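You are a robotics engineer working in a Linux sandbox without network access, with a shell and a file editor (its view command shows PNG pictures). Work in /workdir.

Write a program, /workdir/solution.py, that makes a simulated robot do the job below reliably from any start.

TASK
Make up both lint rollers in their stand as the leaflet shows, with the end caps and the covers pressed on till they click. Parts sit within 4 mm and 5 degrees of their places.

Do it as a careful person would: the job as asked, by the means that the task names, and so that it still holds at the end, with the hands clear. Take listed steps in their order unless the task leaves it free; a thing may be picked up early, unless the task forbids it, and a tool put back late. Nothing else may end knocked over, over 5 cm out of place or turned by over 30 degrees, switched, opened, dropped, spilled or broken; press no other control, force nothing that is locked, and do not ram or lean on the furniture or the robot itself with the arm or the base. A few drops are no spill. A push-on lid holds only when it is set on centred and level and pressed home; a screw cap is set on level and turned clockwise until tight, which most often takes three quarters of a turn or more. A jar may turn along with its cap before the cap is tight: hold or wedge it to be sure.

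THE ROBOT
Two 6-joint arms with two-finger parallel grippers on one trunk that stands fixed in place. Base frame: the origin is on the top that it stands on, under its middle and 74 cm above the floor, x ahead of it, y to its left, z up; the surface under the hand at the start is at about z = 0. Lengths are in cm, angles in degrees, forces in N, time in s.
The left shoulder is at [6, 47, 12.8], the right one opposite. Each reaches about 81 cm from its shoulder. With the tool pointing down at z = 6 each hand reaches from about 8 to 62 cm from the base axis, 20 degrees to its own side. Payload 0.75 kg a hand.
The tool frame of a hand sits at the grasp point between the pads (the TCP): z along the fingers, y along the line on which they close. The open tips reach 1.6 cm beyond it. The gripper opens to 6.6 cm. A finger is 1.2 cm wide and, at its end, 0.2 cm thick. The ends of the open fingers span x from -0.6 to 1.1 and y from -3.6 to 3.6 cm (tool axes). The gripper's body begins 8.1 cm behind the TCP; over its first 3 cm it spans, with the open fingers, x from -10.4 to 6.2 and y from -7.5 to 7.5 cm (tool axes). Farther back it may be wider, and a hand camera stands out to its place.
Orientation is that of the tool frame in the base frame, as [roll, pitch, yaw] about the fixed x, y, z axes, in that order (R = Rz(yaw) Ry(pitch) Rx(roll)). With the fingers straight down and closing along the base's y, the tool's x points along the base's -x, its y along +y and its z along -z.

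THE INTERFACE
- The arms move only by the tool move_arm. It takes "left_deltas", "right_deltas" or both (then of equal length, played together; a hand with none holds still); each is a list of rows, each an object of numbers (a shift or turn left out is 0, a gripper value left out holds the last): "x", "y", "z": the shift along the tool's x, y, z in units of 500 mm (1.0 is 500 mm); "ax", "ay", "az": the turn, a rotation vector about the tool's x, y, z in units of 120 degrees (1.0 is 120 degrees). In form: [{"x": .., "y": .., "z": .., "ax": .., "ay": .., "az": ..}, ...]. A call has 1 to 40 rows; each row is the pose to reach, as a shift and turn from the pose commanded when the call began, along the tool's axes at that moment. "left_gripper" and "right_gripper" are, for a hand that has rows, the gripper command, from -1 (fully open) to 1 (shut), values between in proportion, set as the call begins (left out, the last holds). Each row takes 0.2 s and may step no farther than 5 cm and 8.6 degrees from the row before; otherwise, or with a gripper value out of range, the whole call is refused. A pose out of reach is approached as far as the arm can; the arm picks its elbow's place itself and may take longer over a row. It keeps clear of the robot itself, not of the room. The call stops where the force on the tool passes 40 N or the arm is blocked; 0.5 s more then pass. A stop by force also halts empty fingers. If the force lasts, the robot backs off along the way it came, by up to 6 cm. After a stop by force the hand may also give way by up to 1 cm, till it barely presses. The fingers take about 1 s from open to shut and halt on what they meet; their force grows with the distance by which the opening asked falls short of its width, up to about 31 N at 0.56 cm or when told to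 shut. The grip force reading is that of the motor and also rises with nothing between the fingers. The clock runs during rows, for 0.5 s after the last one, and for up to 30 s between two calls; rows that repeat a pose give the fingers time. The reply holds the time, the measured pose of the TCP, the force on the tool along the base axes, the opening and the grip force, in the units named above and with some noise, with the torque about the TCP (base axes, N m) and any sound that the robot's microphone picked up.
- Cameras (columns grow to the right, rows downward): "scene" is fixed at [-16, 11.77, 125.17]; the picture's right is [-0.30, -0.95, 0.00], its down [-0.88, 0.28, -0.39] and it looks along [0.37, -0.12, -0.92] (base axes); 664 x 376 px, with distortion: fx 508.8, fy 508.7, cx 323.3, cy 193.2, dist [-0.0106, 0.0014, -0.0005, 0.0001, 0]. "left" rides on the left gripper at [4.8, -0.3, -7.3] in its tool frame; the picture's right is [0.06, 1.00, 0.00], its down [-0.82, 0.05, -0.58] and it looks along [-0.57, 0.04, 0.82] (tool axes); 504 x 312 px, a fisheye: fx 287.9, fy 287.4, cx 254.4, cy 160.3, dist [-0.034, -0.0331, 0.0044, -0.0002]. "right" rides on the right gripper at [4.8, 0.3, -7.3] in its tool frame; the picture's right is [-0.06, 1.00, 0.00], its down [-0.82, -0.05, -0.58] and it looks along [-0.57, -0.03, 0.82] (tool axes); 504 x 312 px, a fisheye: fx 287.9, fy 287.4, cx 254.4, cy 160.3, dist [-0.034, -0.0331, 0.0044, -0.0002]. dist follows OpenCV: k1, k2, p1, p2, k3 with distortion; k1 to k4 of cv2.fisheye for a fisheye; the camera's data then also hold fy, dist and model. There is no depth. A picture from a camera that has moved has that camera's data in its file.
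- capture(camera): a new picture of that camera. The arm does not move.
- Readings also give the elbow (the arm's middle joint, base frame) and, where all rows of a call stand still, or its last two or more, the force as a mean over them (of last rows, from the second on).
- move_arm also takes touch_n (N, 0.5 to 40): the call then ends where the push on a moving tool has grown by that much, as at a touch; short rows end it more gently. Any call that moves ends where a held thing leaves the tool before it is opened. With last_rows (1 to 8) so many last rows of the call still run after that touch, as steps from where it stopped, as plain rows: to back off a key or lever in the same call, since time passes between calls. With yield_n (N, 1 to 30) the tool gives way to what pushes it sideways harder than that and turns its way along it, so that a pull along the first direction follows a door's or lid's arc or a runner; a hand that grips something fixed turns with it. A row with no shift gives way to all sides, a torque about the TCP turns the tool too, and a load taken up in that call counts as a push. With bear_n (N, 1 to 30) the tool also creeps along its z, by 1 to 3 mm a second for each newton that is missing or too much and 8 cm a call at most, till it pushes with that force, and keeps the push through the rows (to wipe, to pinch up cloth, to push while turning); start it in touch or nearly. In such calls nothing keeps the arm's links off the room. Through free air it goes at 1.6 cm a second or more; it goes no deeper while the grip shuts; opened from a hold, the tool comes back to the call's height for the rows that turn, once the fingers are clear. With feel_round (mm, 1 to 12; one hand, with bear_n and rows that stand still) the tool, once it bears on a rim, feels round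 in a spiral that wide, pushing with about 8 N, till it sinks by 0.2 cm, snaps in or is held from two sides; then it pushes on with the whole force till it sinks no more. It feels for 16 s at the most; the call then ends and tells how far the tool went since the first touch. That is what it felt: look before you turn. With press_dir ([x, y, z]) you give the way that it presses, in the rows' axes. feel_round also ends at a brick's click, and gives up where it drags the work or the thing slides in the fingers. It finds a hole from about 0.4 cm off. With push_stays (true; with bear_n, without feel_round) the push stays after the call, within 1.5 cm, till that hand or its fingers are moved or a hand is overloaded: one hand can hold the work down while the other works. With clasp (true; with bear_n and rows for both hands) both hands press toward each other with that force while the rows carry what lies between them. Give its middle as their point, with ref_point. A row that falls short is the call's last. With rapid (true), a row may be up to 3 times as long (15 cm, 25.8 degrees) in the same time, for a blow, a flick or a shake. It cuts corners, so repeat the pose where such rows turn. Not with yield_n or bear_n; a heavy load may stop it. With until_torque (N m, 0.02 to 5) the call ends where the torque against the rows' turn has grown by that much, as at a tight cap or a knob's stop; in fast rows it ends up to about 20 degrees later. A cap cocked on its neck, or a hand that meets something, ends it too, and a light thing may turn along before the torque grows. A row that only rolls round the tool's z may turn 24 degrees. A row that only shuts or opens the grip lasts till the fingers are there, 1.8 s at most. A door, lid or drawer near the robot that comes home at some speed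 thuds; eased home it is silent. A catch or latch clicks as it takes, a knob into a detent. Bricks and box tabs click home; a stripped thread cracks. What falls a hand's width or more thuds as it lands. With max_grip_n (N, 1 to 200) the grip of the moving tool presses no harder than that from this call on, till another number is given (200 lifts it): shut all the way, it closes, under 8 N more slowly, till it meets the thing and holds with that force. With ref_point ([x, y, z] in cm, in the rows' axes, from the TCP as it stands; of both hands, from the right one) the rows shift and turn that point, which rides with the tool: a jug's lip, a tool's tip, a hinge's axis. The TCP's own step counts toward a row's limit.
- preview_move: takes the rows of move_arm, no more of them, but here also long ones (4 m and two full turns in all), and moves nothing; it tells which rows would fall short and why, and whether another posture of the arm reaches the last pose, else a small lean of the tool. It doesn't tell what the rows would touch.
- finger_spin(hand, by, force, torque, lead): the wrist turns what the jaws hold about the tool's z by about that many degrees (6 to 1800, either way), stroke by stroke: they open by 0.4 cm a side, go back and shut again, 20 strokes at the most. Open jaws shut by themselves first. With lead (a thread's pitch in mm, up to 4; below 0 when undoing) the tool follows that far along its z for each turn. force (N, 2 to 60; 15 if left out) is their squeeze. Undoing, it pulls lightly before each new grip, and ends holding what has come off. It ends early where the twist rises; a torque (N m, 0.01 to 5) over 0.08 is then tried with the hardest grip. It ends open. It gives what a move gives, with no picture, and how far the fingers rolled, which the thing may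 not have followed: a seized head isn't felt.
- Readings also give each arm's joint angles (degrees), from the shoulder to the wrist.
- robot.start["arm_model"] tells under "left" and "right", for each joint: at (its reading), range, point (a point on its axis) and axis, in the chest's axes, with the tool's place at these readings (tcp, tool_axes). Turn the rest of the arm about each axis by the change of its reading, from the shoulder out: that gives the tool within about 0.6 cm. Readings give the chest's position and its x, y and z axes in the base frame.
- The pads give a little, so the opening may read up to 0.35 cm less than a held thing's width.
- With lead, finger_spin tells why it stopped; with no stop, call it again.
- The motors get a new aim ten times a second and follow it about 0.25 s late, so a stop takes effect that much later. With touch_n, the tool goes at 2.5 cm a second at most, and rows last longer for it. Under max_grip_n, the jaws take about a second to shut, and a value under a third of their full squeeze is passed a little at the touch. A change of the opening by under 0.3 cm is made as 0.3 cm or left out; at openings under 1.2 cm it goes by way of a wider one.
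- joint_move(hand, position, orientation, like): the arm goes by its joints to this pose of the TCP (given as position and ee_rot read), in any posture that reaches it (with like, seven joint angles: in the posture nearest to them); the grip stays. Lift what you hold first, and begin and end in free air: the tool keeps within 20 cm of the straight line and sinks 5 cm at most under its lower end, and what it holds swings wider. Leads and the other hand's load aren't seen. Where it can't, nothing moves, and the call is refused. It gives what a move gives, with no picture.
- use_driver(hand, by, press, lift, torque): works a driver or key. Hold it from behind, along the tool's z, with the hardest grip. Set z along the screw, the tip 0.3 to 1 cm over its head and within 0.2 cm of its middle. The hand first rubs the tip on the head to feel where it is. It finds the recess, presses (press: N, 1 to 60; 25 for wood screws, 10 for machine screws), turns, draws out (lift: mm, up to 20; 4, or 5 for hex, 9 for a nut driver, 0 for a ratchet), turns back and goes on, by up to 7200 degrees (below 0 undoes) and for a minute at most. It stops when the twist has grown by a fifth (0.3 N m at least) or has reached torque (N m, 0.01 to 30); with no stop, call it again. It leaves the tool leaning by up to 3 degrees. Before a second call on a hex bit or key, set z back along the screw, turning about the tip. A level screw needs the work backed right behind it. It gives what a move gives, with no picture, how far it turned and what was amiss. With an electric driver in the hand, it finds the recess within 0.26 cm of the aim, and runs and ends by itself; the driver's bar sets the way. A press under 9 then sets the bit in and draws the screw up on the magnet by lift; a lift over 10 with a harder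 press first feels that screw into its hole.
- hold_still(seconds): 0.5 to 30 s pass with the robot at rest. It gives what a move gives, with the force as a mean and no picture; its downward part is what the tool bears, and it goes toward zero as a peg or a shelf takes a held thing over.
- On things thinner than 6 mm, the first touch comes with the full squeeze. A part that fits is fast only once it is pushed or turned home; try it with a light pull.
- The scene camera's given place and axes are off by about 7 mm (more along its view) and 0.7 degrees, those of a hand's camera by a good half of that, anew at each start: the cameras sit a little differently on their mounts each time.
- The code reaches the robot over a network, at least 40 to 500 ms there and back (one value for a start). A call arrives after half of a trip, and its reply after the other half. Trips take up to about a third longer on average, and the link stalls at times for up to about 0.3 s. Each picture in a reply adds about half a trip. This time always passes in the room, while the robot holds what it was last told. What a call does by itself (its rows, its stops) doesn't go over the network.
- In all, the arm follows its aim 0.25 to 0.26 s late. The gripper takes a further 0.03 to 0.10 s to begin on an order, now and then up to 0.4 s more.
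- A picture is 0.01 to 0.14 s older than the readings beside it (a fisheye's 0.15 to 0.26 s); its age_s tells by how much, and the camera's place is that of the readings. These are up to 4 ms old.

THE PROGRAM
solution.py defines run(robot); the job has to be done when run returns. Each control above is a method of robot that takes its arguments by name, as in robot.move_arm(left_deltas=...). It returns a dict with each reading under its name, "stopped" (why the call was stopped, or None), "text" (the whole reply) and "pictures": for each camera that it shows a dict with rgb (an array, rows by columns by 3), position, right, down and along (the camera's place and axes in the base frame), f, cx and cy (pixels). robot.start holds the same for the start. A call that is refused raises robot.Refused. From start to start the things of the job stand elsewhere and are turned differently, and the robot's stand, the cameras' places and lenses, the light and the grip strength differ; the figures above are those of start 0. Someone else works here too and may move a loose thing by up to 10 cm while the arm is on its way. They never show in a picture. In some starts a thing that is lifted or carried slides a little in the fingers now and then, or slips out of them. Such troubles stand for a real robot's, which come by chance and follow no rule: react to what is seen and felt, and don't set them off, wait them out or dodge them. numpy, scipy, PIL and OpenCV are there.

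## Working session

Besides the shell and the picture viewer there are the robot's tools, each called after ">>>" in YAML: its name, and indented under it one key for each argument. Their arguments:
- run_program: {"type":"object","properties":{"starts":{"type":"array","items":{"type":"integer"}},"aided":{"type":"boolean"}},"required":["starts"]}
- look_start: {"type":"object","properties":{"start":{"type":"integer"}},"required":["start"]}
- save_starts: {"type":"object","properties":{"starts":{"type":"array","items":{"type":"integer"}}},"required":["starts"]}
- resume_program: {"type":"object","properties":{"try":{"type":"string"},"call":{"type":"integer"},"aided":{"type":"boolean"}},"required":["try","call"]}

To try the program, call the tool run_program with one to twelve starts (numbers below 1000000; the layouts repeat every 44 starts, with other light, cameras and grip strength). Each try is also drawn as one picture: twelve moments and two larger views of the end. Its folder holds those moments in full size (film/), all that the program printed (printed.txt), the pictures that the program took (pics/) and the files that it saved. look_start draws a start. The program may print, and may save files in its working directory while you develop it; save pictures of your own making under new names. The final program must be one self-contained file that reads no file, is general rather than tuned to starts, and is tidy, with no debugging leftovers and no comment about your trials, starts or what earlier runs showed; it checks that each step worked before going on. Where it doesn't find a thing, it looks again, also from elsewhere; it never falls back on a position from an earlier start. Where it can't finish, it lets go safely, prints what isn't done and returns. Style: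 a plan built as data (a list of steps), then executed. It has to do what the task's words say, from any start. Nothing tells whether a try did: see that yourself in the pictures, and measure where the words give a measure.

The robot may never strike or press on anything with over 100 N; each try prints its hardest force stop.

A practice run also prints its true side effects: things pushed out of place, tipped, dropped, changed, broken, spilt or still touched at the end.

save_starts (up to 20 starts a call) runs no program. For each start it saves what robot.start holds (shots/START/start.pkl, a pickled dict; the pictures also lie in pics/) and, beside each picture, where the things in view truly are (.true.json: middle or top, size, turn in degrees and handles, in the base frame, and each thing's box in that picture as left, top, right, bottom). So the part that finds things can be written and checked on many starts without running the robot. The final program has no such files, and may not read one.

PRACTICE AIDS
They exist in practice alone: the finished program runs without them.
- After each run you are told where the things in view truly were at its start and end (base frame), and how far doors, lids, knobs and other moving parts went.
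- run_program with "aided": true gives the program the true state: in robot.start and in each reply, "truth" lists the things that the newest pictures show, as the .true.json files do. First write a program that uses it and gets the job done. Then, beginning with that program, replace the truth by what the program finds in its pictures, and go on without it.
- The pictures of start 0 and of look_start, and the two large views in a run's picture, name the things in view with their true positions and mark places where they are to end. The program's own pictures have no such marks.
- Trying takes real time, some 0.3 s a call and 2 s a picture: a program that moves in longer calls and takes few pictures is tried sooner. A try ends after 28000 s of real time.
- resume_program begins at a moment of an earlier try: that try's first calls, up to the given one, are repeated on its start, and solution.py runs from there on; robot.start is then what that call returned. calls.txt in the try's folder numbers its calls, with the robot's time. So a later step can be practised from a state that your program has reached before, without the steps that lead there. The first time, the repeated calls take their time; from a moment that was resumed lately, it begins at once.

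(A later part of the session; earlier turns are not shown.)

```bash
cd /workdir && cat src/c_view.py
```

```text
# ---------------------------------------------------------------- pictures

def camera_pose(picture):
    pose = shift(picture["position"])
    pose[:3, :3] = Rotation.from_matrix(np.transpose([picture[k] for k in ("right", "down", "along")])).as_matrix()
    return pose


def tones(rgb):
    """Logarithms of brightness, of red over green and of blue over green."""
    r, g, b = np.moveaxis(np.log(np.maximum(rgb, 0) + 6), -1, 0)
    return np.array([(r + g + b) / 3, r - g, b - g])


def likeness(colour, tone):
    """How much a tone looks like a colour; across an edge of that colour it drops by up to 1."""
    light, red, blue = tone
    return {"mat": lambda: 2 * blue - 0.4 * light,
            "white": lambda: light,
            "blue": lambda: ramp(-red, 0.15, 0.43),
            "pink": lambda: ramp(red, 0.25, 0.65) * ramp(blue, -0.1, 0.08),
            "clear blue": lambda: ramp(-red, 0.03, 0.14),
            "clear pink": lambda: ramp(red + blue / 2, 0.04, 0.27),
            "core": lambda: ramp(light, 4.9, 3.5),
            "paper": lambda: ramp(light, 4.0, 5.0) * ramp(np.hypot(red, blue), 0.17, 0.08)}[colour]()


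def contrast(colour, inside, outside):
    """How clearly a colour ends between two tones."""
    light, red, blue = inside - outside
    if colour == "tinted":
        return np.minimum(2 * np.sqrt(np.maximum(light, 0) ** 2 + 6 * red ** 2 + 6 * blue ** 2), 1.2)
    step = {"paper": 2 * np.sqrt(light ** 2 + 6 * red ** 2 + 6 * blue ** 2),
            "clear blue": 5 * (blue - red), "clear pink": 4 * red}
    if colour in step:
        return np.minimum(step[colour], 1.2) * ramp(likeness(colour, inside), 0, 0.1)
    return likeness(colour, inside) - likeness(colour, outside)


@dataclass
class Match:
    """Outline points of a shape, each with the plane through the camera in which its edge was seen."""
    view: "View"
    thing: Thing
    shape: object
    points: np.ndarray
    planes: np.ndarray
    expected: int
    grain: float  # the pixels that count as one, which are more than one from close by

    def errors(self):
        seen = place(inv(self.view.pose) @ self.thing.pose_in(self.view), self.points)
        return self.view.focal[0] / self.grain * (unit(seen) * self.planes).sum(1)


class View:
    """A picture, with the camera's pose and the state of both arms when it was taken."""

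    def __init__(self, picture, arm=None):
        self.arm, self.pose = arm, camera_pose(picture)
        self.rgb = picture["rgb"].astype(np.float32)
        self.focal = np.array([picture["f"], picture.get("fy", picture["f"])])
        self.centre = np.array([picture["cx"], picture["cy"]])
        self.fisheye = np.r_[np.flip(picture["dist"]), 1] if picture.get("model") == "fisheye" else None
        if arm:
            self.rgb /= arm.colour_cast.astype(np.float32)
            self.states = {each: (each.joints, each.reading, each.opening) for each in arm.cell.arms}
            self.locate()

    def locate(self):
        self.tools = {arm: arm.true_tool(joints, reading) for arm, (joints, reading, _) in self.states.items()}
        self.pose = self.tools[self.arm] @ self.arm.camera_mount

    @property
    def eye(self):
        return self.pose[:3, 3]

    def project(self, points):
        seen = place(inv(self.pose), points)
        if self.fisheye is None:
            return seen[..., :2] / seen[..., 2:] * self.focal + self.centre
        off_axis = norm(seen[..., :2], axis=-1, keepdims=True) + 1e-9
        angle = np.arctan2(off_axis, seen[..., 2:])
        angle *= np.polyval(self.fisheye, np.minimum(angle ** 2, 1.5))
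        return seen[..., :2] * angle / off_axis * self.focal + self.centre

    def framed(self, pixels, border=4):
        return ((pixels > border) & (pixels < np.array(self.rgb.shape[1::-1]) - 1 - border)).all(-1)

    def colours(self, pixels):
        return cv2.remap(self.rgb, pixels.astype(np.float32), None, cv2.INTER_CUBIC,
                         borderMode=cv2.BORDER_REPLICATE)

    def samples(self, points):
        """The tones at those of the points that are in sight."""
        pixels = self.project(points)
        return tones(self.colours(pixels[None])[0][self.framed(pixels) & ~self.behind_arms(points)])

    def behind_arms(self, points):
        """Whether a finger or the other arm is in the way of each point."""
        rays, hidden = points - self.eye, np.zeros(len(points), bool)
        for arm, (joints, _, opening) in self.states.items():
            eye, local = place(inv(self.tools[arm]), self.eye), rays @ self.tools[arm][:3, :3]
            for side in (1, -1):
                faces = ConvexHull(finger_corners(opening, side)).equations
                rate = local @ faces[:, :3].T
                cuts = (0.12 - faces[:, 3] - faces[:, :3] @ eye) / rate
                hidden |= np.where(rate < 0, cuts, 0).max(1) < np.where(rate > 0, cuts, 1).min(1)
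            if arm is not self.arm:
                hidden |= through_balls(self.eye, points, arm.balls(joints, HAND_BALLS))
        return hidden

    def shows(self, part):
        axis = place(part.pose_in(self), np.outer([0.1, 0.5, 0.9], part.length * Z))
        shown = self.framed(self.project(axis), 15) & (norm(axis - self.eye, axis=1) < 55)
        return (shown & (part.carrier is not None or ~self.behind_arms(axis))).any()

    def outline(self, thing, shape):
        """The part of a shape's silhouette that nothing known hides or blends with."""
        pose = thing.pose_in(self)
        points, across = shape.outline(place(inv(pose), self.eye))
        world = place(pose, points + 0.1 * across)
        shown = self.framed(self.project(world)) & ~self.behind_arms(world)
        for other in self.arm.cell.things():
            local = inv(other.pose_in(self))
            for body in (*other.shapes, *other.screens):
                if body.opaque and body is not shape and shown.any():
                    depth = 9 if body.colour == shape.colour else 0.985
                    ends = self.eye + depth * (world[shown] - self.eye)
                    shown[shown] = ~body.crossed(place(local, self.eye), place(local, ends))
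        return points[shown], across[shown]

    def match(self, thing, reach):
        """Looks for the edges of the thing's shapes within so many pixels of where they are expected."""
        pose, matches = thing.pose_in(self), []
        to_camera = inv(self.pose) @ pose
        for shape in thing.shapes:
            points, across = self.outline(thing, shape)
            if len(points):
                pixels = self.project(place(pose, points))
                outward = (self.project(place(pose, points + 0.01 * across)) - pixels) / 0.01
                blur = 0.2 if "clear" in shape.colour else 0.06
                grain = max(1, blur * np.median(norm(outward, axis=1)))
                offset, clear = self.edges(pixels, grain * unit(outward), max(reach / grain, 2.5), shape.colour)
                seen, planes = place(to_camera, points), across @ to_camera[:3, :3].T
                planes -= seen * (grain * offset / norm(outward, axis=1) / (seen ** 2).sum(1))[:, None]
                matches.append(Match(self, thing, shape, points[clear], unit(planes)[clear], len(points), grain))
        return matches

    def edges(self, pixels, outward, reach, colour):
        """Along each outward line: where the colour ends, and whether it clearly does."""
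        steps = np.arange(-np.ceil(reach) - 4, np.ceil(reach) + 4.1, 0.5)
        lines = pixels[:, None] + steps[:, None] * outward[:, None]
        along = outward[:, None, ::-1] * [-1, 1]
        rgb = sum(self.colours(lines + k * along) for k in (-1, 0, 1)) / 3
        tone, row = tones(rgb), np.arange(len(pixels))[:, None]
        drop = contrast(colour, tone[..., 5:-11], tone[..., 11:-5])
        best = np.argmax(drop * (1 - 0.3 * (steps[8:-8] / reach) ** 2), 1)[:, None]
        at, window = best + 8, np.arange(-3, 4)
        slope = -np.gradient((rgb * unit(rgb[row, at - 4] - rgb[row, at + 4])).sum(-1), axis=1)
        at = at + window[np.argmax(slope[row, at + window], 1), None] + window
        weights = np.maximum(slope[row, at] - 0.4 * slope[row, at].max(1, keepdims=True), 0) + 1e-9
        return (weights * steps[at]).sum(1) / weights.sum(1), drop[row, best][:, 0] > 0.3

    def best_overlay(self, things, moves):
        """Of these small moves of the whole scene, the one that lays the things' outlines on their edges."""
        tone, score = tones(cv2.GaussianBlur(self.rgb, (0, 0), 1.5)), 0
        for thing in things:
            for shape in thing.shapes:
                points, across = shape.outline(place(inv(thing.pose), self.eye))
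                if isinstance(shape, Lathe):
                    points, across = points[::3], across[::3]
                image = likeness(shape.colour, tone).astype(np.float32)
                pixels = [self.project(place(moves @ thing.pose, points + depth * across))
                          for depth in ((-0.3, 1.0) if isinstance(shape, Lathe) else (-0.9, 0.9))]
                inside, outside = (cv2.remap(image, p.astype(np.float32), None, cv2.INTER_LINEAR) for p in pixels)
                drop = np.clip(inside - outside, -0.3, 0.7) * (self.framed(pixels[0]) & self.framed(pixels[1]))
                score = score + drop.mean(1) * (2 if shape.colour == "mat" else 1)
        return moves[np.argmax(score)]


def through_balls(eyes, points, balls):
    """Whether the line from an eye to a point passes through any of the balls."""
    rays, offsets = (points - eyes)[..., None, :], balls[:, :3] - eyes[..., None, :]
    nearest = np.clip((rays * offsets).sum(-1) / (rays * rays).sum(-1), 0, 1)
    return (norm(offsets - nearest[..., None] * rays, axis=-1) < balls[:, 3]).any(-1)


def adjust(assign, sizes, matches, scale, start=None):
    """Finds the values, each of about its given size, that best explain the matches when assigned."""
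    weights = np.repeat([2 / np.sqrt(1 + match.expected / 15) for match in matches],
                        [len(match.points) for match in matches]) if matches else 0

    def misfit(values):
        assign(values * sizes)
        errors = np.concatenate([[]] + [match.errors() for match in matches])
        return np.r_[weights * np.sign(errors) * scale * np.sqrt(np.log1p((errors / scale) ** 2)), values]

    first = np.zeros(len(sizes)) if start is None else start / sizes
    values = least_squares(misfit, first, ftol=1e-3, max_nfev=15).x * sizes
    assign(values)
    return values


def agreement(matches):
    """The share of the expected outline that was seen at its place, as a mean over the colours."""
    counts = {}
    for match in matches:
        count = np.array([np.exp(-(match.errors() / 0.9) ** 2).sum(), match.expected])
        counts[match.shape.colour] = counts.get(match.shape.colour, 0) + count
    if not counts:
        return 0
    good, expected = np.transpose(list(counts.values()))
    mean = np.average(np.sqrt(good / expected), weights=expected / (expected + 40)) ** 2
    return mean * expected.sum() / (expected.sum() + 15)


def fit(leeways, views, doubt, nudge=False):
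    """Corrects the poses of things, each within its leeway, by edges that may be so many cm off.

    With nudge, the cameras may move a little too. Tells for each thing how well its edges then agree.
    """
    movers = {**leeways, **dict.fromkeys(views * nudge, (np.eye(4), np.repeat([0.05, 0.002], 3)))}
    starts, sizes = [mover.pose for mover in movers], np.array([own for _, own in movers.values()])
    free, values = sizes > 1e-3, None

    def assign(numbers):
        sixes = np.zeros(sizes.shape)
        sixes[free] = numbers
        for (mover, (frame, _)), start, six in zip(movers.items(), starts, sixes):
            mover.pose = start @ frame @ twist(six) @ inv(frame)

    for share in (1, 0.6, 0.3, 0.1):
        matches = []
        for (thing, (frame, _)), view in itertools.product(leeways.items(), views):
            scale = view.focal[0] / norm((thing.pose_in(view) @ frame)[:3, 3] - view.eye)
            matches += view.match(thing, np.clip(share * doubt * scale, 2.5, 30))
        values = adjust(assign, sizes[free], matches, 0.6 + 3 * share * doubt, values)
    return [agreement([match for match in matches if match.thing is thing]) for thing in leeways]


def fit_best(part, guesses, views, doubt, least=0.0):
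    """Fits a part from each of these poses and keeps the best fit, or None if none agrees well enough."""
    best, best_pose = least - 0.04, None
    for part.pose in guesses:
        near = sorted((view for view in views if view.shows(part)), key=lambda view: norm(view.eye - part.middle))
        merit = fit({part: part.free(doubt)}, near[:6], doubt)[0] if len(near) > 1 else -1
        if merit > best + 0.04:
            best, best_pose = merit, part.pose
    part.pose = best_pose


class Haze:
    """The space over the table in small cubes, each with the colours that the views show there."""

    STEP, LEVELS, RIM = 0.5, 25, 24
    COLOURS = ("blue", "pink", "clear blue", "clear pink", "paper", "core")

    def __init__(self, cell, views, low, high):
        self.ground = np.stack(np.meshgrid(*map(np.arange, low, high, [self.STEP] * 2), 0.0, indexing="ij"),
                               -1)[:, :, 0]
        self.ground[..., 2] = cell.support(self.ground)
        self.points = points = self.ground + np.arange(self.LEVELS)[:, None, None, None] * self.STEP * Z
        coarse = points[::3, ::3, ::3]
        total, count = np.zeros(points.shape[:3] + (len(self.COLOURS),), np.float32), np.zeros(points.shape[:3])
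        for view in views:
            tone, pixels = tones(cv2.GaussianBlur(view.rgb, (0, 0), 0.8)), view.project(points)
            hidden = view.behind_arms(coarse.reshape(-1, 3)).reshape(coarse.shape[:3])
            hidden = np.kron(hidden, np.ones((3, 3, 3), bool))[tuple(map(slice, count.shape))]
            shown = view.framed(pixels) & ~hidden
            columns, rows = np.rint(pixels[shown]).astype(int).T
            total[shown] += np.stack([likeness(colour, tone) for colour in self.COLOURS], -1)[rows, columns]
            count += shown
        padding = [(0, 0), (self.RIM, self.RIM), (self.RIM, self.RIM)]
        self.shares = {colour: np.pad(total[..., i] / (count + 0.3).astype(np.float32), padding, "edge")
                       for i, colour in enumerate(self.COLOURS)}
        self.shares["taken"] = np.zeros_like(self.shares["core"])
        self.seen = count[3] >= 2

    def mean_at(self, colour, offsets):
        """For every spot on the ground, the mean share of a colour at these offsets from it."""
        cubes = np.rint(offsets / self.STEP).astype(int) + [self.RIM, self.RIM, 0]
        cubes, (rows, columns) = cubes[(cubes[:, 2] >= 0) & (cubes[:, 2] < self.LEVELS)], self.seen.shape
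        return sum(self.shares[colour][k, i:i + rows, j:j + columns] for i, j, k in cubes) / max(len(cubes), 1)

    def claim(self, blocks):
        """Marks the cubes that something known fills."""
        inner = self.shares["taken"][:, self.RIM:-self.RIM, self.RIM:-self.RIM]
        for block in blocks:
            inner[block.distance(self.points) < 0.3] = 1

    def guesses(self, part):
        """The likeliest resting poses of a part: the best few upright ones and the best few lying ones."""
        rests, scores = np.array(part.rests()), []
        for rest in rests:
            probes = [(shape.colour, *(place(rest, points) for points in shape.probes())) for shape in part.shapes]
            scores.append(sum(self.mean_at(colour, inside) - self.mean_at(colour, outside)
                              - 3 * self.mean_at("taken", inside) for colour, inside, outside in probes))
        scores, axes = np.where(self.seen, scores, 0), rests[:, :3, 2]
        for family in (abs(axes[:, 2]) > 0.5, abs(axes[:, 2]) < 0.5):
            for _ in range(4):
                k, i, j = np.unravel_index(np.argmax(scores * family[:, None, None]), scores.shape)
                if family[k] and scores[k, i, j] > 0.15:
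                    yield shift(self.ground[i, j]) @ rests[k]
                    near = norm(self.ground - self.ground[i, j], axis=-1) < 2.5
                    scores[(axes @ axes[k] > 0.85)[:, None, None] & near] = 0
```

```bash
cd /workdir && cat src/d_arm.py src/e_cell.py
```

```text
# ---------------------------------------------------------------- one arm

class Arm:
    """An arm, its readings and what is known of their errors."""

    # Expected size of the errors: six joint offsets, the shoulder's pose, the camera's mount.
    ERROR_SIZES = np.r_[rad([1.5, 1, 1, 3, 3, 3]), [0.5] * 3, rad([0.3, 0.3, 0.01]), [0.5] * 3, rad([0.5] * 3)]
    MARGIN, SPACING = 3, 4  # kept from things when moving freely, and in addition from the other arm

    def __init__(self, cell, side, start):
        self.cell, self.side = cell, side
        self.signs = np.array([-1, 1, 1, -1, 1, -1] if side == "left" else [1] * 6)
        self.shoulder = shift(SHOULDERS[side])
        self.errors = np.zeros(len(self.ERROR_SIZES))
        self.colour_cast = np.ones(3)
        self.update(start)
        self.aim, self.drag = self.joints, np.zeros(6)
        self.mount = inv(self.reading) @ camera_pose(start["pictures"][side])

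    def update(self, reply):
        self.joints = rad(np.delete(reply[f"{self.side}_joint angles"], 2)) * self.signs
        self.opening = reply[f"{self.side}_width"]
        self.force = np.array(reply[f"{self.side}_ft_force"])
        self.reading = shift(reply[f"{self.side}_position"])
        self.reading[:3, :3] = Rotation.from_euler("xyz", reply[f"{self.side}_ee_rot"], degrees=True).as_matrix()

    @property
    def load(self):
        return next((part for part in self.cell.parts if part.carrier is self), None)

    # ---- where it truly is

    @property
    def base(self):
        return self.shoulder @ twist(self.errors[6:12])

    def true_links(self, joints):
        return [self.base @ link for link in links(joints + self.errors[:6])]

    def true_tool(self, joints, reading):
        return self.true_links(joints)[2] @ inv(self.shoulder @ links(joints)[2]) @ reading

    @property
    def tool(self):
        return self.true_tool(self.joints, self.reading)

    world = tool

    def pose_in(self, view):
        return view.tools[self]

    @property
    def camera_mount(self):
        return twist(self.errors[12:]) @ self.mount

    def solve(self, tools):
        """Joint readings that truly give tool pose(s), for both bends of the wrist."""
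        joints = postures(inv(self.base) @ tools) - self.errors[:6]
        within = ((joints > JOINT_RANGE[0]) & (joints < JOINT_RANGE[1])).all(-1, keepdims=True)
        return np.where(within, joints, np.nan)

    def postures_along(self, tools):
        """Joint readings for true tool poses that follow on from the present one."""
        path = [self.joints]
        for both in np.swapaxes(postures(inv(self.base) @ np.array(tools)) - self.errors[:6], 0, 1):
            steps = (both - path[-1] + np.pi) % (2 * np.pi) - np.pi
            path.append(path[-1] + steps[np.argmin(norm(steps, axis=1))])
        if not (abs(np.clip(path[-1], *JOINT_RANGE) - path[-1]) < rad(3)).all():
            raise Trouble(f"the {self.side} arm cannot reach that far")
        return np.array(path[1:])

    # ---- what it would touch

    def balls(self, joints, on_tool):
        """The balls that ride on the tool, then those round the forearm and the upper arm."""
        upper, fore, tool = self.true_links(joints)
        return np.concatenate([placed_balls(tool, on_tool), placed_balls(fore, FOREARM_BALLS),
                               placed_balls(upper, UPPER_BALLS)], -2)

    def hand_balls(self):
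        load = [placed_balls(self.load.pose, self.load.balls())] if self.load else []
        return np.vstack([finger_balls(self.opening), HAND_BALLS] + load)

    def apart(self, joints):
        """How much farther than it has to be the other arm is, in each of these postures."""
        other = self.cell.other(self)
        others = other.balls(other.joints, other.hand_balls())
        return ball_gaps(self.balls(joints, self.hand_balls()), others).min(-1) - self.SPACING

    def gaps(self, joints):
        """For each of these postures, the free space to each block, to the other arm and to the arm itself."""
        on_tool = self.hand_balls()
        balls = self.balls(joints, on_tool)
        hand = balls[:, np.flatnonzero(norm(on_tool[:, :3] + HAND * Z, axis=1) > 10)]
        shoulder = placed_balls(self.shoulder, np.array([[0, 0, 1, 7.5]]))
        to_itself = np.minimum(ball_gaps(hand, balls[:, len(on_tool):]), ball_gaps(hand, shoulder)).min(-1) + 2.5
        return np.vstack([clearances(balls, self.cell.blocks()).min(-1), self.apart(joints), to_itself]).T

    def roomy(self, joints):
        return joints[self.gaps(joints).min(1) > self.MARGIN]

    def way_to(self, goal):
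        """Postures that lead to the goal clear of everything (two trees grown toward each other)."""
        ends = np.array([self.joints, goal])
        end_gaps = self.gaps(ends) - 0.3

        def free_part(a, b):
            steps = np.linspace(a, b, int(joint_distance(a, b) / 1.5) + 2)
            needed = (end_gaps + 0.15 * joint_distance(steps[:, None], ends)[..., None]).min(1)
            blocked = np.flatnonzero((self.gaps(steps) < np.minimum(needed, self.MARGIN)).any(1))
            return steps[max(blocked[0] - 2, 0)] if len(blocked) else b

        if free_part(ends[0], goal) is goal:
            return [goal]
        trees = [[[ends[0]]], [[goal]]]
        for attempt in range(600):
            target = ends[0] + self.cell.random.random() * (goal - ends[0])
            target = np.clip(target + self.cell.random.normal(0, 0.35 + attempt / 300, 6), *JOINT_RANGE)
            for tree in trees[::(-1) ** attempt]:
                branch = tree[np.argmin(joint_distance(np.array([way[-1] for way in tree]), target))]
                wanted, target = target, free_part(branch[-1], target)
                tree.append(branch + [target])
            if target is wanted:
                break
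        else:
            raise Trouble(f"there is no free way for the {self.side} arm")
        way = trees[0][-1] + trees[1][-1][-2::-1]
        way = list(np.vstack([np.linspace(a, b, 4) for a, b in zip(way, way[1:])]))
        stops, at = [], 0
        while at < len(way) - 1:
            at = next((i for i in range(len(way) - 1, at, -1) if free_part(way[at], way[i]) is way[i]), at + 1)
            stops.append(way[at])
        return stops

    # ---- moving

    def travel(self, goal):
        """Goes to a posture through free air."""
        start = self.joints
        for stop in self.way_to(goal):
            for joints in np.linspace(start, stop, int(deg(abs(stop - start).max()) / 70) + 2)[1:]:
                self.swing(joints)
            start = stop

    def swing(self, joints):
        drag = np.clip(self.drag + (joints - self.joints) / rad(0.3), -1, 1)
        outreach = norm(links(joints)[2][:2, 3])
        aim = joints + JOINT_SLACK * drag - rad([0, 1.2, 0.3, 0, 0, 0]) * outreach / 48
        pose = self.shoulder @ links(aim)[2]
        try:
            self.order("joint_move", aim, hand=self.side, position=pose[:3, 3].tolist(),
                       orientation=Rotation.from_matrix(pose[:3, :3]).as_euler("xyz", True).tolist(),
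                       like=np.insert(deg(aim * self.signs), 2, 0).tolist())
        except self.cell.robot.Refused:
            self.play(np.linspace(self.aim, aim, int(joint_distance(self.aim, aim) / 1.5) + 3)[1:])
        self.drag = drag

    def order(self, control, aim, **arguments):
        reply = self.cell.call(control, **arguments)
        self.aim, cause = aim, reply["stopped"] or ("out of reach" if "out of reach" in reply["text"] else None)
        if cause:
            self.cell.call("hold_still", seconds=1.0)
            self.aim, self.drag = self.joints, np.zeros(6)
        for arm in self.cell.arms:
            arm.check_hold()
        if cause:
            raise Stopped(f"a move of the {self.side} arm ended early ({cause})")

    def check_hold(self):
        """If the fingers have lost their part, it has either slid down to its seat or has to be looked for."""
        part = self.load
        if part and self.opening < part.width - 0.75:
            if part.misplacement()[0] < 1:
                part.assume_seated()
            else:
                part.lose()
            self.grip(FULL_OPENING)
            raise Stopped(f"the {part.name} has left the fingers")

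    def play(self, aims, **options):
        """Commands these postures one after the other."""
        for first in range(0, len(aims), 40):
            batch = np.array(aims[first:first + 40])
            rows = [untwist(pose) / np.repeat([50, rad(120)], 3) for pose in inv(links(self.aim)[2]) @ links(batch)[2]]
            rows = [dict(zip(("x", "y", "z", "ax", "ay", "az"), row.tolist())) for row in rows]
            self.order("move_arm", batch[-1], **{f"{self.side}_deltas": rows}, **options)

    def slide(self, goal, speed=6.0, push=0 * Z):
        """Takes the tool straight to a true pose at so many cm a second, perhaps pushing harder by a force."""
        tool = self.tool
        six = gap(tool, goal)
        shares = np.linspace(0, 1, int(max(norm(six[:3]), 20 * norm(six[3:])) / (0.2 * speed)) + 3)
        path = self.postures_along([moved(tool, six * share) for share in shares])
        if self.apart(path).min() < 1:
            self.cell.other(self).park()
        strain = jacobian(self.joints)[:, :3] @ push / JOINT_STIFFNESS
        drag, aims = self.drag, []
        for joints, step, share in zip(path[1:], np.diff(path, axis=0), shares[1:]):
            drag = np.clip(drag + step / rad(0.1), -1, 1)
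            aims.append(self.aim + joints - path[0] + JOINT_SLACK * (drag - self.drag) + share * strain)
        self.play(aims)
        self.drag = drag

    def reach(self, goal, within=0.15, height=0.25, speed=6.0):
        """Slides to a pose through free air, and takes up what it falls short by."""
        for attempt in range(5):
            six = gap(self.tool, goal)
            if norm(six[:2]) < within and abs(six[2]) < height and norm(six[3:]) < within / 10:
                return
            if attempt > 1 and norm(six[:3]) > 1:
                raise Stopped(f"the {self.side} arm is held up")
            self.slide(goal, speed)

    def creep(self, goal, way, step, limit=0.75):
        """Nears a pose along a way in short steps, till it is there or held up. Tells how far it is from it."""
        left, lag = gap(self.tool, goal)[:3] @ way, 0
        while left > 0.12:
            length = min(left, step)
            target = shift((length - left) * way) @ goal
            stray = gap(target, self.tool)
            stray[:3] -= stray[:3] @ way * way
            self.slide(moved(target, 0.4 * stray), speed=3)
            short, left = gap(self.tool, target)[:3] @ way, gap(self.tool, goal)[:3] @ way
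            lag = max(lag + short, 0)
            if lag > min(limit, 0.15 + left) and short > length / 2:
                break
        return left

    @contextlib.contextmanager
    def close_work(self, extra=0.0):
        """Trouble in here is noted with its place; the tool then rises to its present height, and so much more."""
        height = self.tool[2, 3] + extra
        try:
            yield
        except Trouble:
            self.cell.setbacks.append(self.tool)
            self.slide(shift((height - self.tool[2, 3]) * Z) @ self.tool, speed=4)
            raise

    def grip(self, opening, force=200):
        value = float(np.clip(1 - 2 * opening / FULL_OPENING, -1, 1))
        self.play([self.aim], max_grip_n=force, **{f"{self.side}_gripper": value})

    def park(self):
        posture = self.solve(shift([32, 0.97 * self.shoulder[1, 3], 32]) @ aimed(0, 90))[0]
        if joint_distance(self.joints, posture) > 5:
            self.travel(posture)

    # ---- looking

    def look(self):
        self.cell.call("hold_still", seconds=0.5)
        return View(self.cell.robot.capture(camera=self.side)["pictures"][self.side], self)

    def facing(self, target, azimuth, elevation, roll, distance):
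        """Tool pose(s) from which the camera sees the target just beyond the fingertips."""
        sight = shift(target) @ aimed(azimuth, elevation, roll) @ shift(-np.multiply.outer(distance, Z))
        return sight @ about(1, rad(25)) @ shift(-self.mount[:3, 3])

    def observe(self, points, elevations, distances, earlier=(), in_the_way=()):
        """Takes a picture that shows the points well, and from another side than the earlier views."""
        if self.opening < FULL_OPENING - 0.3:
            self.grip(FULL_OPENING)
        target, other = points.mean(0), self.cell.other(self)
        ranges = np.transpose([(0, 360), elevations, (0, 360), distances])
        joints = self.solve(self.facing(target, *self.cell.random.uniform(*ranges, (2500, 4)).T)).reshape(-1, 6)
        joints = joints[abs(joints[:, 3]) < rad(135)][:700]
        tools = self.true_links(joints)[2]
        cameras = tools @ self.camera_mount
        eyes, seen = cameras[:, :3, 3], place(inv(cameras), points)
        others = np.vstack([other.balls(other.joints, np.vstack([finger_balls(other.opening), HAND_BALLS]))]
                           + [placed_balls(part.world, part.balls()) for part in in_the_way])
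        shown = ((abs(seen[..., :2]) < seen[..., 2:] * [1.0, 0.5]).all(-1)
                 & ~through_balls(self.camera_mount[:3, 3], place(inv(tools), points), finger_balls(FULL_OPENING + 0.1))
                 & ~through_balls(eyes[:, None], points, others))
        merit = 3 * shown.mean(1) - 0.05 * norm(eyes - target, axis=1) - 0.002 * joint_distance(self.joints, joints)
        for view in earlier:
            merit -= 1.5 * (unit(eyes - target) @ unit(view.eye - target)) ** 2
        best = joints[np.argsort(-merit)]
        for batch in np.array_split(best, len(best) // 50 + 1):
            for posture in self.roomy(batch)[:3]:
                try:
                    self.travel(posture)
                    return self.look()
                except Stopped:
                    raise
                except Trouble:
                    continue
        raise Trouble(f"there is no place to look from for the {self.side} hand")


# ---------------------------------------------------------------- the workplace

# Where the right hand looks at the stand from: azimuth, elevation, roll, distance. The left one mirrors it.
SURVEY = np.array([(-60, 80, 135, 24), (-30, 80, 90, 24), (30, 35, 90, 42), (0, 65, -45, 32),
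                   (0, 35, 0, 32), (60, 35, -90, 42), (30, 50, -135, 32), (60, 65, 180, 32)])
LEAFLET_FOOT, TALLEST_LOOSE = 20.2, 12
FOUND = 0.3  # the agreement of its edges at which a thing counts as seen


class Cell:
    """The robot and all that it knows of its workplace."""

    def __init__(self, robot):
        self.robot = robot
        self.random = np.random.default_rng(0)
        self.arms = [Arm(self, side, robot.start) for side in SHOULDERS]
        self.board, self.stand = make_scenery()
        self.parts = (make_roller(self.stand, "large", "blue", 1.2, 1.32, 2.65, 10)
                      + make_roller(self.stand, "small", "pink", 0.95, 1.0, 2.15, 8))
        self.cradles, self.snaps = [], 0
        self.setbacks = []  # tool poses at which the present step went wrong

    def other(self, arm):
        return self.arms[arm is self.arms[0]]

    def nearest_arm(self):
        return min(self.arms, key=lambda arm: norm(arm.tool[:2, 3] - self.stand.pose[:2, 3]))

    def things(self):
        return [thing for thing in [self.stand] + self.parts if thing.pose is not None]

    def missing(self):
        return [part for part in self.parts if part.pose is None]

    def call(self, control, **arguments):
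        reply = getattr(self.robot, control)(**arguments)
        for arm in self.arms:
            arm.update(reply)
        self.snaps += any(line.startswith("heard") and ("snap" in line or "click" in line)
                          for line in reply["text"].splitlines())
        return reply

    # ---- what is in the way

    def furniture(self):
        leaflet = self.board.pose @ shift(LEAFLET_FOOT * X) @ about(1, rad(20)) @ shift([5, 0, 14])
        return [Block(leaflet, (5, 24, 14.5)), Block(self.stand.pose, (5, 10, STAND_TOP))] + [
            Block(self.stand.pose @ shift(socket), (2.1, 2.1, COLLAR_TOP), True) for socket in SOCKETS.values()]

    def blocks(self, without=None):
        """Everything to keep off. While a part is missing, that is all the space in which it may be."""
        ground = [Block(shift(-50 * Z), (200, 200, 50 + TALLEST_LOOSE * bool(self.missing()))),
                  Block(self.board.pose, (*BOARD_HALF, BOARD_TOP)), Block(np.eye(4), (6, 6, 150), True)]
        ground += [Block(arm.shoulder @ shift(-12 * Z), (12, 12, 6), True) for arm in self.arms]
        standing = [part for part in self.things()[1:] if part is not without and part.carrier not in self.arms]
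        return ground + self.furniture() + self.cradles + [block for part in standing for block in part.blocks()]

    def support(self, points):
        """Height of the board, or of the table, under each point."""
        return BOARD_TOP * (abs(place(inv(self.board.pose), points)[..., :2]) < BOARD_HALF).all(-1)

    # ---- calibration

    def survey(self):
        """Looks at the stand from all round with both hands, and learns their errors from it."""
        self.board.pose = self.stand.pose = shift([28, 0, 0])
        for arm in self.arms:
            arm.grip(FULL_OPENING)
            arm.park()
        self.find_board(View(self.robot.capture(camera="scene")["pictures"]["scene"]))
        target, views, matches = place(self.stand.pose, 3 * Z), [], []
        for arm, mirror in zip(self.arms, (-1, 1)):
            bearing = deg(np.arctan2(*(target - arm.shoulder[:3, 3])[1::-1]))
            for azimuth, elevation, roll, distance in SURVEY * [mirror, 1, mirror, 1]:
                tools = arm.facing(target, bearing + azimuth, elevation, roll, distance * np.array([1, 1.2, 0.85, 1.4]))
                choices = np.swapaxes(arm.solve(tools), 0, 1).reshape(-1, 6)
                choices = choices[abs(choices[:, 3]) < rad(135)]
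                for posture in arm.roomy(choices)[:1]:
                    arm.travel(posture)
                    views.append(arm.look())
                    found = self.register(views[-1])
                    matches += found if agreement(found) > FOUND else []
            arm.park()
            if len({match.view for match in matches if match.view.arm is arm}) < 4:
                raise Trouble(f"the {arm.side} hand does not see the stand")
        if agreement(self.calibrate(matches)) < FOUND:
            raise Trouble("the pictures of the stand do not agree")
        for view in views:
            view.locate()
        self.balance_colours(views)
        return views

    def find_board(self, view):
        """Lays board and stand where the scene picture shows them."""
        self.board.pose = shift([30, 0, 0])
        for span, step, turn in ((16, 1.0, 0), (1.5, 0.5, 4)):
            self.stand.pose = self.board.pose @ shift(STAND_ON_BOARD)
            slides = np.arange(-span, span + 0.1, step)
            moves = np.array([moved(self.board.pose, [x, y, 0, 0, 0, rad(yaw)]) for x, y, yaw in
                              itertools.product(slides, slides, range(-turn, turn + 1))]) @ inv(self.board.pose)
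            self.board.pose = view.best_overlay([self.board, self.stand], moves) @ self.board.pose
        self.stand.pose = self.board.pose @ shift(STAND_ON_BOARD)

    def register(self, view):
        """Matches board and stand in a picture whose camera pose may be some degrees off."""
        scenery, angles = [self.board, self.stand], rad(np.arange(-11, 11.1, 1))
        turns = about(0, angles)[:, None, None] @ about(1, angles)[:, None] @ about(2, rad([-5, 0, 5]))
        start = view.best_overlay(scenery, view.pose @ turns.reshape(-1, 4, 4) @ inv(view.pose))
        start, values = inv(start) @ view.pose, None
        view.pose = start
        for reach in (14, 10, 6, 4, 3):
            matches = view.match(self.board, reach) + view.match(self.stand, reach)
            values = adjust(lambda six: setattr(view, "pose", start @ twist(six)),
                            np.repeat([1.5, 0.1], 3), matches, max(reach / 5, 0.5), values)
        return matches

    def calibrate(self, matches):
        """Finds the errors of both arms, and the poses of board and stand, from all the matches."""
        views, values = list(dict.fromkeys(match.view for match in matches)), None
        board, count = self.board.pose, len(Arm.ERROR_SIZES)

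        def assign(numbers):
            self.arms[0].errors, self.arms[1].errors, on_table, on_board = np.split(
                numbers, [count, 2 * count, 2 * count + 3])
            self.board.pose = board @ twist(np.insert(on_table, [2] * 3, 0))
            self.stand.pose = self.board.pose @ shift(STAND_ON_BOARD) @ twist(np.insert(on_board, [2] * 3, 0))
            for view in views:
                view.locate()

        sizes = np.r_[Arm.ERROR_SIZES, Arm.ERROR_SIZES, 3, 3, 0.05, 0.1, 0.1, 0.005]
        for scale in (20, 3, 1):
            values = adjust(assign, sizes, matches, scale, values)
        matches = [match for view in views for thing in (self.board, self.stand) for match in view.match(thing, 3)]
        adjust(assign, sizes, matches, 1, values)
        return matches

    def balance_colours(self, views):
        """Takes each camera's colour cast out of its pictures, by the colour of the mat."""
        spots = place(self.board.pose, list(itertools.product(range(-14, 15, 2), range(-34, 35, 2), [BOARD_TOP])))
        for arm in self.arms:
            own = [view for view in views if view.arm is arm]
            light, red, blue = np.median(np.hstack([view.samples(spots) for view in own]), axis=1) - MAT_TONE
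            cast = np.exp(light + np.array([red, 0, blue]) - (red + blue) / 3)
            arm.colour_cast = arm.colour_cast * cast
            for view in own:
                view.rgb /= cast.astype(np.float32)

    # ---- finding parts

    def search(self, views=()):
        """Finds the missing parts: first where they are likely to be, then all over the table. Tells whether it did."""
        views, likely = list(views), [part.last_seen for part in self.missing() if part.last_seen is not None]
        if len(likely) < len(self.missing()):
            likely += [(14, -30), (38, -32), (42, -8), (42, 12), place(self.board.pose, 22 * Y)[:2]]
        anywhere = sorted(itertools.product((12, 28, 44), range(-44, 45, 22)),
                          key=lambda spot: norm(spot - np.array(likely[0])))
        for spots in [likely] + [[spot] for spot in anywhere]:
            for spot in spots:
                views += self.overlook(np.r_[spot, 3], 2 if len(spots) > 2 else 3)
            far = self.board.pose[0, 3] + LEAFLET_FOOT + 2
            self.identify(views, np.maximum(np.min(spots, 0) - 22, (0, -70)), np.minimum(np.max(spots, 0) + 22, (far, 70)))
            if not self.missing():
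                return True
        return False

    def overlook(self, spot, count):
        arm = min(self.arms, key=lambda arm: norm(spot - arm.shoulder[:3, 3]) + 100 * bool(arm.load))
        self.other(arm).park()
        views, standing = [], [part for part in self.parts if part.fitted]
        for _ in range(count):
            views.append(arm.observe(spot + np.vstack([5 * ring(5), 11 * ring(9)]), (50, 85), (30, 40), views, standing))
        return views

    def identify(self, views, low, high):
        """Gives a pose to each missing part that the views show between two corners on the table."""
        haze = Haze(self, views, low, high)
        haze.claim(self.furniture() + [block for part in self.things()[1:] for block in part.blocks()])
        for part in 2 * sorted(self.missing(), key=lambda part: list(KINDS).index(part.kind)):
            if part.pose is not None:
                continue
            fit_best(part, haze.guesses(part), views, 0.8, FOUND)
            if part.pose is not None:
                haze.claim(part.blocks())
                self.note_cradles(part)

    def note_cradles(self, part):
        if part.kind == "handle" and part.last_seen is None:
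            turn = about(2, np.arctan2(part.pose[1, 2], part.pose[0, 2]))
            self.cradles += [Block(shift(place(part.pose, height * Z) * [1, 1, 0]) @ turn, (0.6, 1.8, 4.4))
                             for height in (2.1, part.length - 3)]
```

```bash
cd /workdir && cat src/f_grasp.py src/g_steps.py src/h_plan.py
```

```text
# ---------------------------------------------------------------- choosing a grasp

HOVER, LIFT, GAP = 7, 7, 1.5  # before gripping, after gripping, and before going in
TIP = np.array([0.22, 0, 1.6])
ALL_ROUND = np.arange(0, 360, 5)
# How much wider than a part the fingers open, how far their tips pass its axis at most, and the cost of that.
ROOMY, SNUG = (2.0, 1.0, 0.0), (0.9, 0.4, 1.5)


@dataclass
class Grasp:
    arm: Arm
    posture: np.ndarray  # from which the hand sets out
    hold: np.ndarray  # the tool's pose in the part's frame
    opening: float


def opening_for(part, spare=ROOMY[0]):
    return min(part.width + spare, FULL_OPENING)


def awkwardness(arm, ways, opening, blocks):
    """Rates ways of the tool (way, pose along it) by free space, by the joints' reserve and by earlier setbacks.

    Gives the cost of each way, infinite if it cannot be gone, and the postures along it.
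    """
    joints = arm.solve(ways)
    reserve = deg(np.minimum(joints - JOINT_RANGE[0], JOINT_RANGE[1] - joints).min((-2, -1)))
    bend = deg(abs(joints[..., 4]).min(-1))
    possible = (reserve > 3) & (bend > 12) & (np.ptp(joints, axis=-2).max(-1) < rad(100))
    cost = np.full(possible.shape, np.inf)
    on_tool = np.vstack([finger_balls(opening), HAND_BALLS])
    balls = arm.balls(joints[possible], on_tool)
    wanted = np.r_[np.clip(1.4 - 0.25 * on_tool[:, 2], 1, 3.5), np.full(balls.shape[-2] - len(on_tool), 4)]
    tight = np.maximum(1 - clearances(balls, blocks) / wanted, 0).max((-2, -1))
    cost[possible] = (np.where(tight < 1, 2 * tight ** 2 + 8 * ramp(tight, 0.7, 1) ** 2, np.inf).sum(0)
                      + ramp(reserve[possible], 12, 0) ** 2 + ramp(bend[possible], 35, 10) ** 2
                      + ramp(deg(abs(joints[possible][:, 0, 3])), 100, 170))
    for tool in arm.cell.setbacks:
        cost += ramp(ways[:, 1, :3, 2] @ tool[:3, 2], 0.7, 1) * (norm(ways[:, 1, :3, 3] - tool[:3, 3], axis=1) < 12)
    return cost.min(0), joints[np.argmin(cost, 0), np.arange(len(ways))]


def ways_in(part, tools):
    """For tool poses in the part's frame: the way down to its seat and away again."""
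    seated, start = part.seat @ tools, shift((part.stroke + GAP + 1.5) * Z)
    return np.stack([start @ seated, shift(part.stroke / 2 * Z) @ seated, seated, seated @ shift(-HOVER * Z)], 1)


def cost_of_putting_in(arm, part, holds):
    """How awkward the best way to its seat is for a part held so, or turned a little between the pads."""
    straight, *turned = (awkwardness(arm, ways_in(part, holds @ about(1, rad(turn))), opening_for(part),
                                     arm.cell.blocks(part))[0].min() for turn in (0, -8, 8))
    return straight + np.minimum(turned, 4).mean() / 2


def choose_grasp(cell, part):
    """The grasp with most room both where the part is and where it is to go."""
    best, choice, kind = np.inf, None, KINDS[part.kind]
    for (spare, depth, cost), arm, height, pitch, roll in itertools.product(
            (ROOMY, SNUG), cell.arms, part.holds, kind.pitches, (0, 180)):
        if cost > best:
            break
        holds = shift(height * Z) @ aimed(ALL_ROUND, pitch, roll) @ shift(min(kind.beyond, depth) * Z - TIP)
        at, opening = part.world @ holds, opening_for(part, spare)
        taking, postures = awkwardness(arm, np.stack([at @ shift(-HOVER * Z), at, shift(LIFT * Z) @ at], 1),
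                                       opening, cell.blocks())
        seen_end_on = ramp(pitch + (17 if roll else -17), 45, 65)
        taking += cost + 0.02 * abs(pitch - kind.pitches[1]) + part.lying * (6 * at[:, 2, 1] ** 2 + seen_end_on)
        if taking.min() < best and (cost := taking.min() + cost_of_putting_in(arm, part, holds)) < best:
            best, choice = cost, Grasp(arm, postures[np.argmin(taking), 0], holds[np.argmin(taking)], opening)
    if choice is None:
        raise Trouble(f"there is no way to grip the {part.name}")
    return choice


def choose_push(cell, part):
    """The steepest way to set the shut fingertips on the part's top that leaves the hand room."""
    best, choice = np.inf, None
    for arm, pitch, roll in itertools.product(cell.arms, range(85, 44, -10), (0, 180)):
        lowest_edge = np.array([FINGER[0, 1 if roll else 2], 0, TIP[2]])
        holds = shift(part.length * Z) @ aimed(ALL_ROUND, pitch, roll) @ shift(-lowest_edge)
        at = part.world @ holds
        cost, postures = awkwardness(arm, np.stack([shift(3.5 * Z) @ at, at], 1), 0, cell.blocks(part))
        if cost.min() - pitch / 100 < best:
            best, choice = cost.min() - pitch / 100, Grasp(arm, postures[np.argmin(cost), 0], holds[np.argmin(cost)], 0)
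    if choice is None:
        raise Trouble(f"there is no way to press the {part.name}")
    return choice


# ---------------------------------------------------------------- the steps

def set_out(cell, grasp):
    cell.other(grasp.arm).park()
    grasp.arm.grip(grasp.opening)
    grasp.arm.travel(grasp.posture)
    return grasp.arm


def close_on(part, grasp):
    """Brings the fingers round a part and shuts them. Tells whether they have it."""
    arm, goal = grasp.arm, part.world @ grasp.hold
    if arm.creep(goal, goal[:3, 2], 0.9) > 0.45:
        return False
    arm.reach(goal, within=0.12, height=0.15, speed=4)
    arm.grip(0, KINDS[part.kind].squeeze)
    if abs(arm.opening - part.width + 0.1) > 0.6:
        arm.grip(grasp.opening)
        return False
    return True


def still_there(arm, part, slides=()):
    """Corrects the pose of a loose part by a picture from the hand. Tells whether it is still at its place.

    A move along its own axis hardly shows in its edges, so it may also be sought at some slides that way.
    """
    view, pose, middle, fits = arm.look(), part.pose, part.middle, []
    for slide, doubt, handicap in [(0, 0.4, 0)] + [(slide, 1.0, 0.04) for slide in slides]:
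        part.pose = pose @ shift(slide * Z)
        fits.append((fit({part: part.resting(doubt)}, [view], doubt)[0] - handicap, part.pose))
    merit, part.pose = max(fits, key=lambda result: result[0])
    return merit > 0.2 and norm(part.middle - middle) < 1.8


def take(cell, part):
    """Picks a part up, looking at it on the way in since it may have been moved."""
    grasp = choose_grasp(cell, part)
    arm = set_out(cell, grasp)
    with arm.close_work(extra=4):
        there = still_there(arm, part, (0, 2, -2, 4, -4) if part.lying else (0,))
        if there:
            arm.reach(part.world @ grasp.hold @ shift(-3.5 * Z), within=0.25, speed=4)
        if not (there and still_there(arm, part) and close_on(part, grasp)):
            part.lose()
            raise Trouble(f"the {part.name} is not where it was")
    part.pose, part.carrier, part.clicked = inv(grasp.hold), arm, False
    above = shift(LIFT * Z) @ arm.tool
    part.taken_from = arm.postures_along([above])[0], arm.tool
    arm.slide(above, speed=5)


def let_go(arm, part):
    """Opens the fingers and draws them back."""
    arm.grip(opening_for(part))
    arm.slide(arm.tool @ shift(-HOVER * Z), speed=5)


def put_back(arm):
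    """Lays the part that an arm holds down where it came from."""
    part = arm.load
    arm.cell.other(arm).park()
    arm.travel(part.taken_from[0])
    arm.creep(part.taken_from[1], -Z, 0.5)
    part.lose()
    let_go(arm, part)


def held_over_seat(part, height):
    """The tool pose that holds the part so high over its seat."""
    return in_line(part.world, part.seat @ shift(height * Z)) @ inv(part.pose)


def carry(cell, part):
    """Brings a held part over its seat, from the side that leaves the arm most room."""
    arm = part.carrier
    tools = about(2, rad(ALL_ROUND)) @ inv(part.pose)
    cost, postures = awkwardness(arm, ways_in(part, tools), opening_for(part), cell.blocks())
    if np.isinf(cost.min()):
        raise Trouble(f"the {part.name} cannot be put in as it is held")
    cell.other(arm).park()
    arm.travel(postures[np.argmin(cost), 0])


def look_at(cell, part, arm, count):
    """Pictures of a part and what it goes on: so many from the other hand, and one from this."""
    reach = min(part.length, 7) if part.carrier is arm else part.length
    points = place(part.world, np.outer(np.linspace(-7, reach, 9), Z))
    beside = [other for other in cell.parts if other.fitted and other.colour != part.colour]
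    views = []
    for _ in range(count):
        views.append(cell.other(arm).observe(points[points[:, 2] > 3], (0, 45), (18, 32), views, beside))
    return views + [arm.look()]


def footing(cell, part):
    """Puts what is under a part back at its proper place, and tells how it may be off."""
    under = [other for other in cell.parts if other.fitted and other.colour == part.colour and other is not part]
    for other in under:
        other.assume_seated()
    return {other: other.seated() for other in under} or {cell.stand: (np.eye(4), [0.5, 0.5, 0.15, 0, 0, 0.05])}


def measure(cell, part, views):
    """Measures a part against what it goes on. Tells whether both were seen."""
    seen = fit({part: part.free(0.6), **footing(cell, part)}, views, 0.8, nudge=True)
    return min(seen[0], max(seen[1:])) > 0.25


def line_up(cell, part):
    """Measures a held part, which may have turned or slid between the pads, until it is in line with its seat."""
    arm, pads = part.carrier, shift(TIP - KINDS[part.kind].beyond * Z)
    turns = pads @ about(1, np.array([0, 1, -1, 2, -2]) * min(0.3, 2.5 / part.length)) @ inv(pads)
    slides = shift(np.outer([1, -1], min(1.8, part.length / 3) * Z))
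    for _ in range(4):
        before, views = part.pose, look_at(cell, part, arm, 2)
        fit_best(part, [*(turns @ before), *(before @ slides)], views, 1.0)
        if part.pose is None or not measure(cell, part, views):
            part.pose = before
        elif part.misplacement()[0] < 1 and part.misplacement()[2] < 5:
            return
        else:
            carry(cell, part)
    raise Trouble(f"the {part.name} cannot be seen well enough")


def lower(arm, part):
    """Slides a part down to its seat, in short steps while it enters."""
    arm.reach(held_over_seat(part, part.stroke + 1.2), within=0.2, height=0.3, speed=3)
    with arm.close_work(extra=0.5):
        for height, step in ((max(part.stroke - 3.5, 0.05), 0.4), (0.05, 1.0)):
            if part.misplacement()[1] > height + 0.45:
                left = arm.creep(held_over_seat(part, height), -part.seat[:3, 2], step)
                if left > KINDS[part.kind].short:
                    raise Trouble(f"the {part.name} did not go on")


def check_seat(cell, part, arm):
    """Makes sure that a part stands on its seat."""
    found, part.fitted = None, False
    for count in (1, 2, 2):
        part.assume_seated()
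        if part.kind == "cover":
            part.fitted = covered(cell, part, look_at(cell, part, arm, 2))
        elif measure(cell, part, look_at(cell, part, arm, count)):
            found, (beside, above, lean) = part.world, part.misplacement()
            unpressed = KINDS[part.kind].clicks and not part.clicked
            part.fitted = beside < 0.5 and above < (1.0 if unpressed else 0.4) and lean < 8
        if part.fitted:
            return
    part.lose()
    part.pose = found
    raise Trouble(f"the {part.name} is not on its seat")


def covered(cell, cover, views):
    """The edges of a cover that is on are faint, but it tints the roll under it."""
    roll = next(part for part in cell.parts if (part.kind, part.colour) == ("roll", cover.colour))
    roll.shapes[0].colour = "tinted"
    fits = [(fit(footing(cell, cover), views, doubt, nudge=True), cover.base.pose) for doubt in (0.25, 0.8)]
    seen, cover.base.pose = max(fits, key=lambda result: sum(result[0]))
    axis = place(roll.world, np.outer(np.linspace(0.2, 0.7, 8), roll.length * Z))
    tint = likeness(f"clear {cover.colour}", np.hstack([view.samples(axis) for view in views[:-1]]))
    return max(seen) > 0.25 and (tint > 0.2).sum() > len(tint) / 2


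def set_in_place(cell, part):
    """Takes a part and puts it on its seat. What may have rolled near it is first looked for afresh."""
    if part.pose is not None and not part.carrier:
        middle = part.middle
        for other in cell.things()[1:]:
            if other.may_roll and norm(other.middle - middle) < 25:
                other.lose()
    if cell.missing() and not cell.search() and part.pose is None:
        part.assume_seated()
    if not part.carrier:
        take(cell, part)
    arm = cell.nearest_arm()
    if part.carrier in cell.arms:
        arm, snaps = part.carrier, cell.snaps
        carry(cell, part)
        line_up(cell, part)
        lower(arm, part)
        part.hand_to(part.base)
        part.clicked = cell.snaps > snaps
        let_go(arm, part)
    check_seat(cell, part, arm)


def press_home(cell, part):
    """Presses on a part with the shut fingertips, harder and harder until it clicks."""
    push = choose_push(cell, part)
    arm, touch, snaps = set_out(cell, push), part.world @ push.hold, cell.snaps
    with arm.close_work():
        arm.reach(shift(1.2 * Z) @ touch)
        arm.creep(shift(-Z) @ touch, -Z, 0.4, limit=0.4)
        at_touch = arm.aim
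        with contextlib.suppress(Stopped):
            for _ in range(10):
                if cell.snaps == snaps and gap(touch, arm.tool)[2] > -1:
                    arm.slide(arm.tool, push=-5 * Z)
            arm.play(np.linspace(arm.aim, at_touch, 4)[1:])
        part.clicked = cell.snaps > snaps
    arm.reach(shift(4 * Z) @ touch, within=0.6, height=0.8)
    arm.grip(FULL_OPENING)
    check_seat(cell, part, arm)
    if not part.clicked:
        raise Trouble(f"the {part.name} did not click")


def stand_upright(cell, cover):
    """A roller has some play in its socket: if it leans there, takes it by its cover and centres it."""
    def off_centre():
        return norm(place(inv(centred) @ cover.world, cover.length * Z)[:2])

    centred = cell.stand.pose @ shift(cover.base.offset + cover.offset)
    arm = cell.nearest_arm()
    arm.park()
    check_seat(cell, cover, arm)
    if off_centre() > 0.25:
        grasp = choose_grasp(cell, cover)
        arm = set_out(cell, grasp)
        arm.reach(cover.world @ grasp.hold @ shift(-3.5 * Z), within=0.25, speed=4)
        if close_on(cover, grasp):
            arm.reach(in_line(cover.world, centred) @ grasp.hold, within=0.1, speed=2)
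        let_go(arm, cover)
        check_seat(cell, cover, arm)
        if off_centre() > 0.33:
            raise Trouble(f"the roller with the {cover.name} still leans")
    cover.upright = True


def look_round(cell, _):
    if not cell.search(cell.survey()):
        raise Trouble(f"the {cell.missing()[0].name} is nowhere to be seen")


def draw_back(cell, _):
    for arm in sorted(cell.arms, key=lambda arm: -arm.tool[2, 3]):
        if arm.load:
            put_back(arm)
        arm.park()


# ---------------------------------------------------------------- the plan

ATTEMPTS = 10


@dataclass
class Step:
    text: str
    action: object
    part: Part = None
    sign: str = None  # what holds of the part once the step is done, and as long as it stays done
    attempts: int = 0
    finished: bool = False

    @property
    def done(self):
        return getattr(self.part, self.sign) if self.part else self.finished


def make_plan(cell):
    """The leaflet's steps. In each, the roller farther from the side where those parts are kept comes first."""
    plan = [Step("look over the workplace", look_round)]
    for kind, handling in KINDS.items():
        pair = [part for part in cell.parts if part.kind == kind]
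        for part in reversed(pair) if kind == "handle" else pair:
            plan.append(Step(f"set the {part.name} in its place", set_in_place, part, "fitted"))
            if handling.clicks:
                plan.append(Step(f"press the {part.name} on till it clicks", press_home, part, "clicked"))
    plan += [Step(f"stand the roller with the {part.name} upright", stand_upright, part, "upright")
             for part in cell.parts if part.kind == "cover"]
    return plan + [Step("draw the hands back", draw_back)]


@contextlib.contextmanager
def attempt(cell, text):
    try:
        yield
    except (Trouble, cell.robot.Refused) as trouble:
        print(f"Could not {text}: {trouble}.")


def execute(cell, plan):
    """Works at the first step that is not done, until all are or one has failed too often."""
    while (step := next((step for step in plan if not step.done), None)) and step.attempts < ATTEMPTS:
        step.attempts += 1
        with attempt(cell, step.text):
            step.action(cell, step.part)
            step.finished = True
            cell.setbacks.clear()
        for arm in cell.arms:
            if arm.load and step.attempts % 2 == 0:
                with attempt(cell, f"lay the {arm.load.name} down for a new grip"):
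                    put_back(arm)
    if step:
        with attempt(cell, "clear the hands"):
            draw_back(cell, None)


def run(robot):
    warnings.filterwarnings("ignore", "Gimbal lock")
    cell = Cell(robot)
    plan = make_plan(cell)
    execute(cell, plan)
    left = [step.text for step in plan if not step.done]
    print("Not done: " + "; ".join(left) + "." if left else "Both lint rollers are made up.")
```

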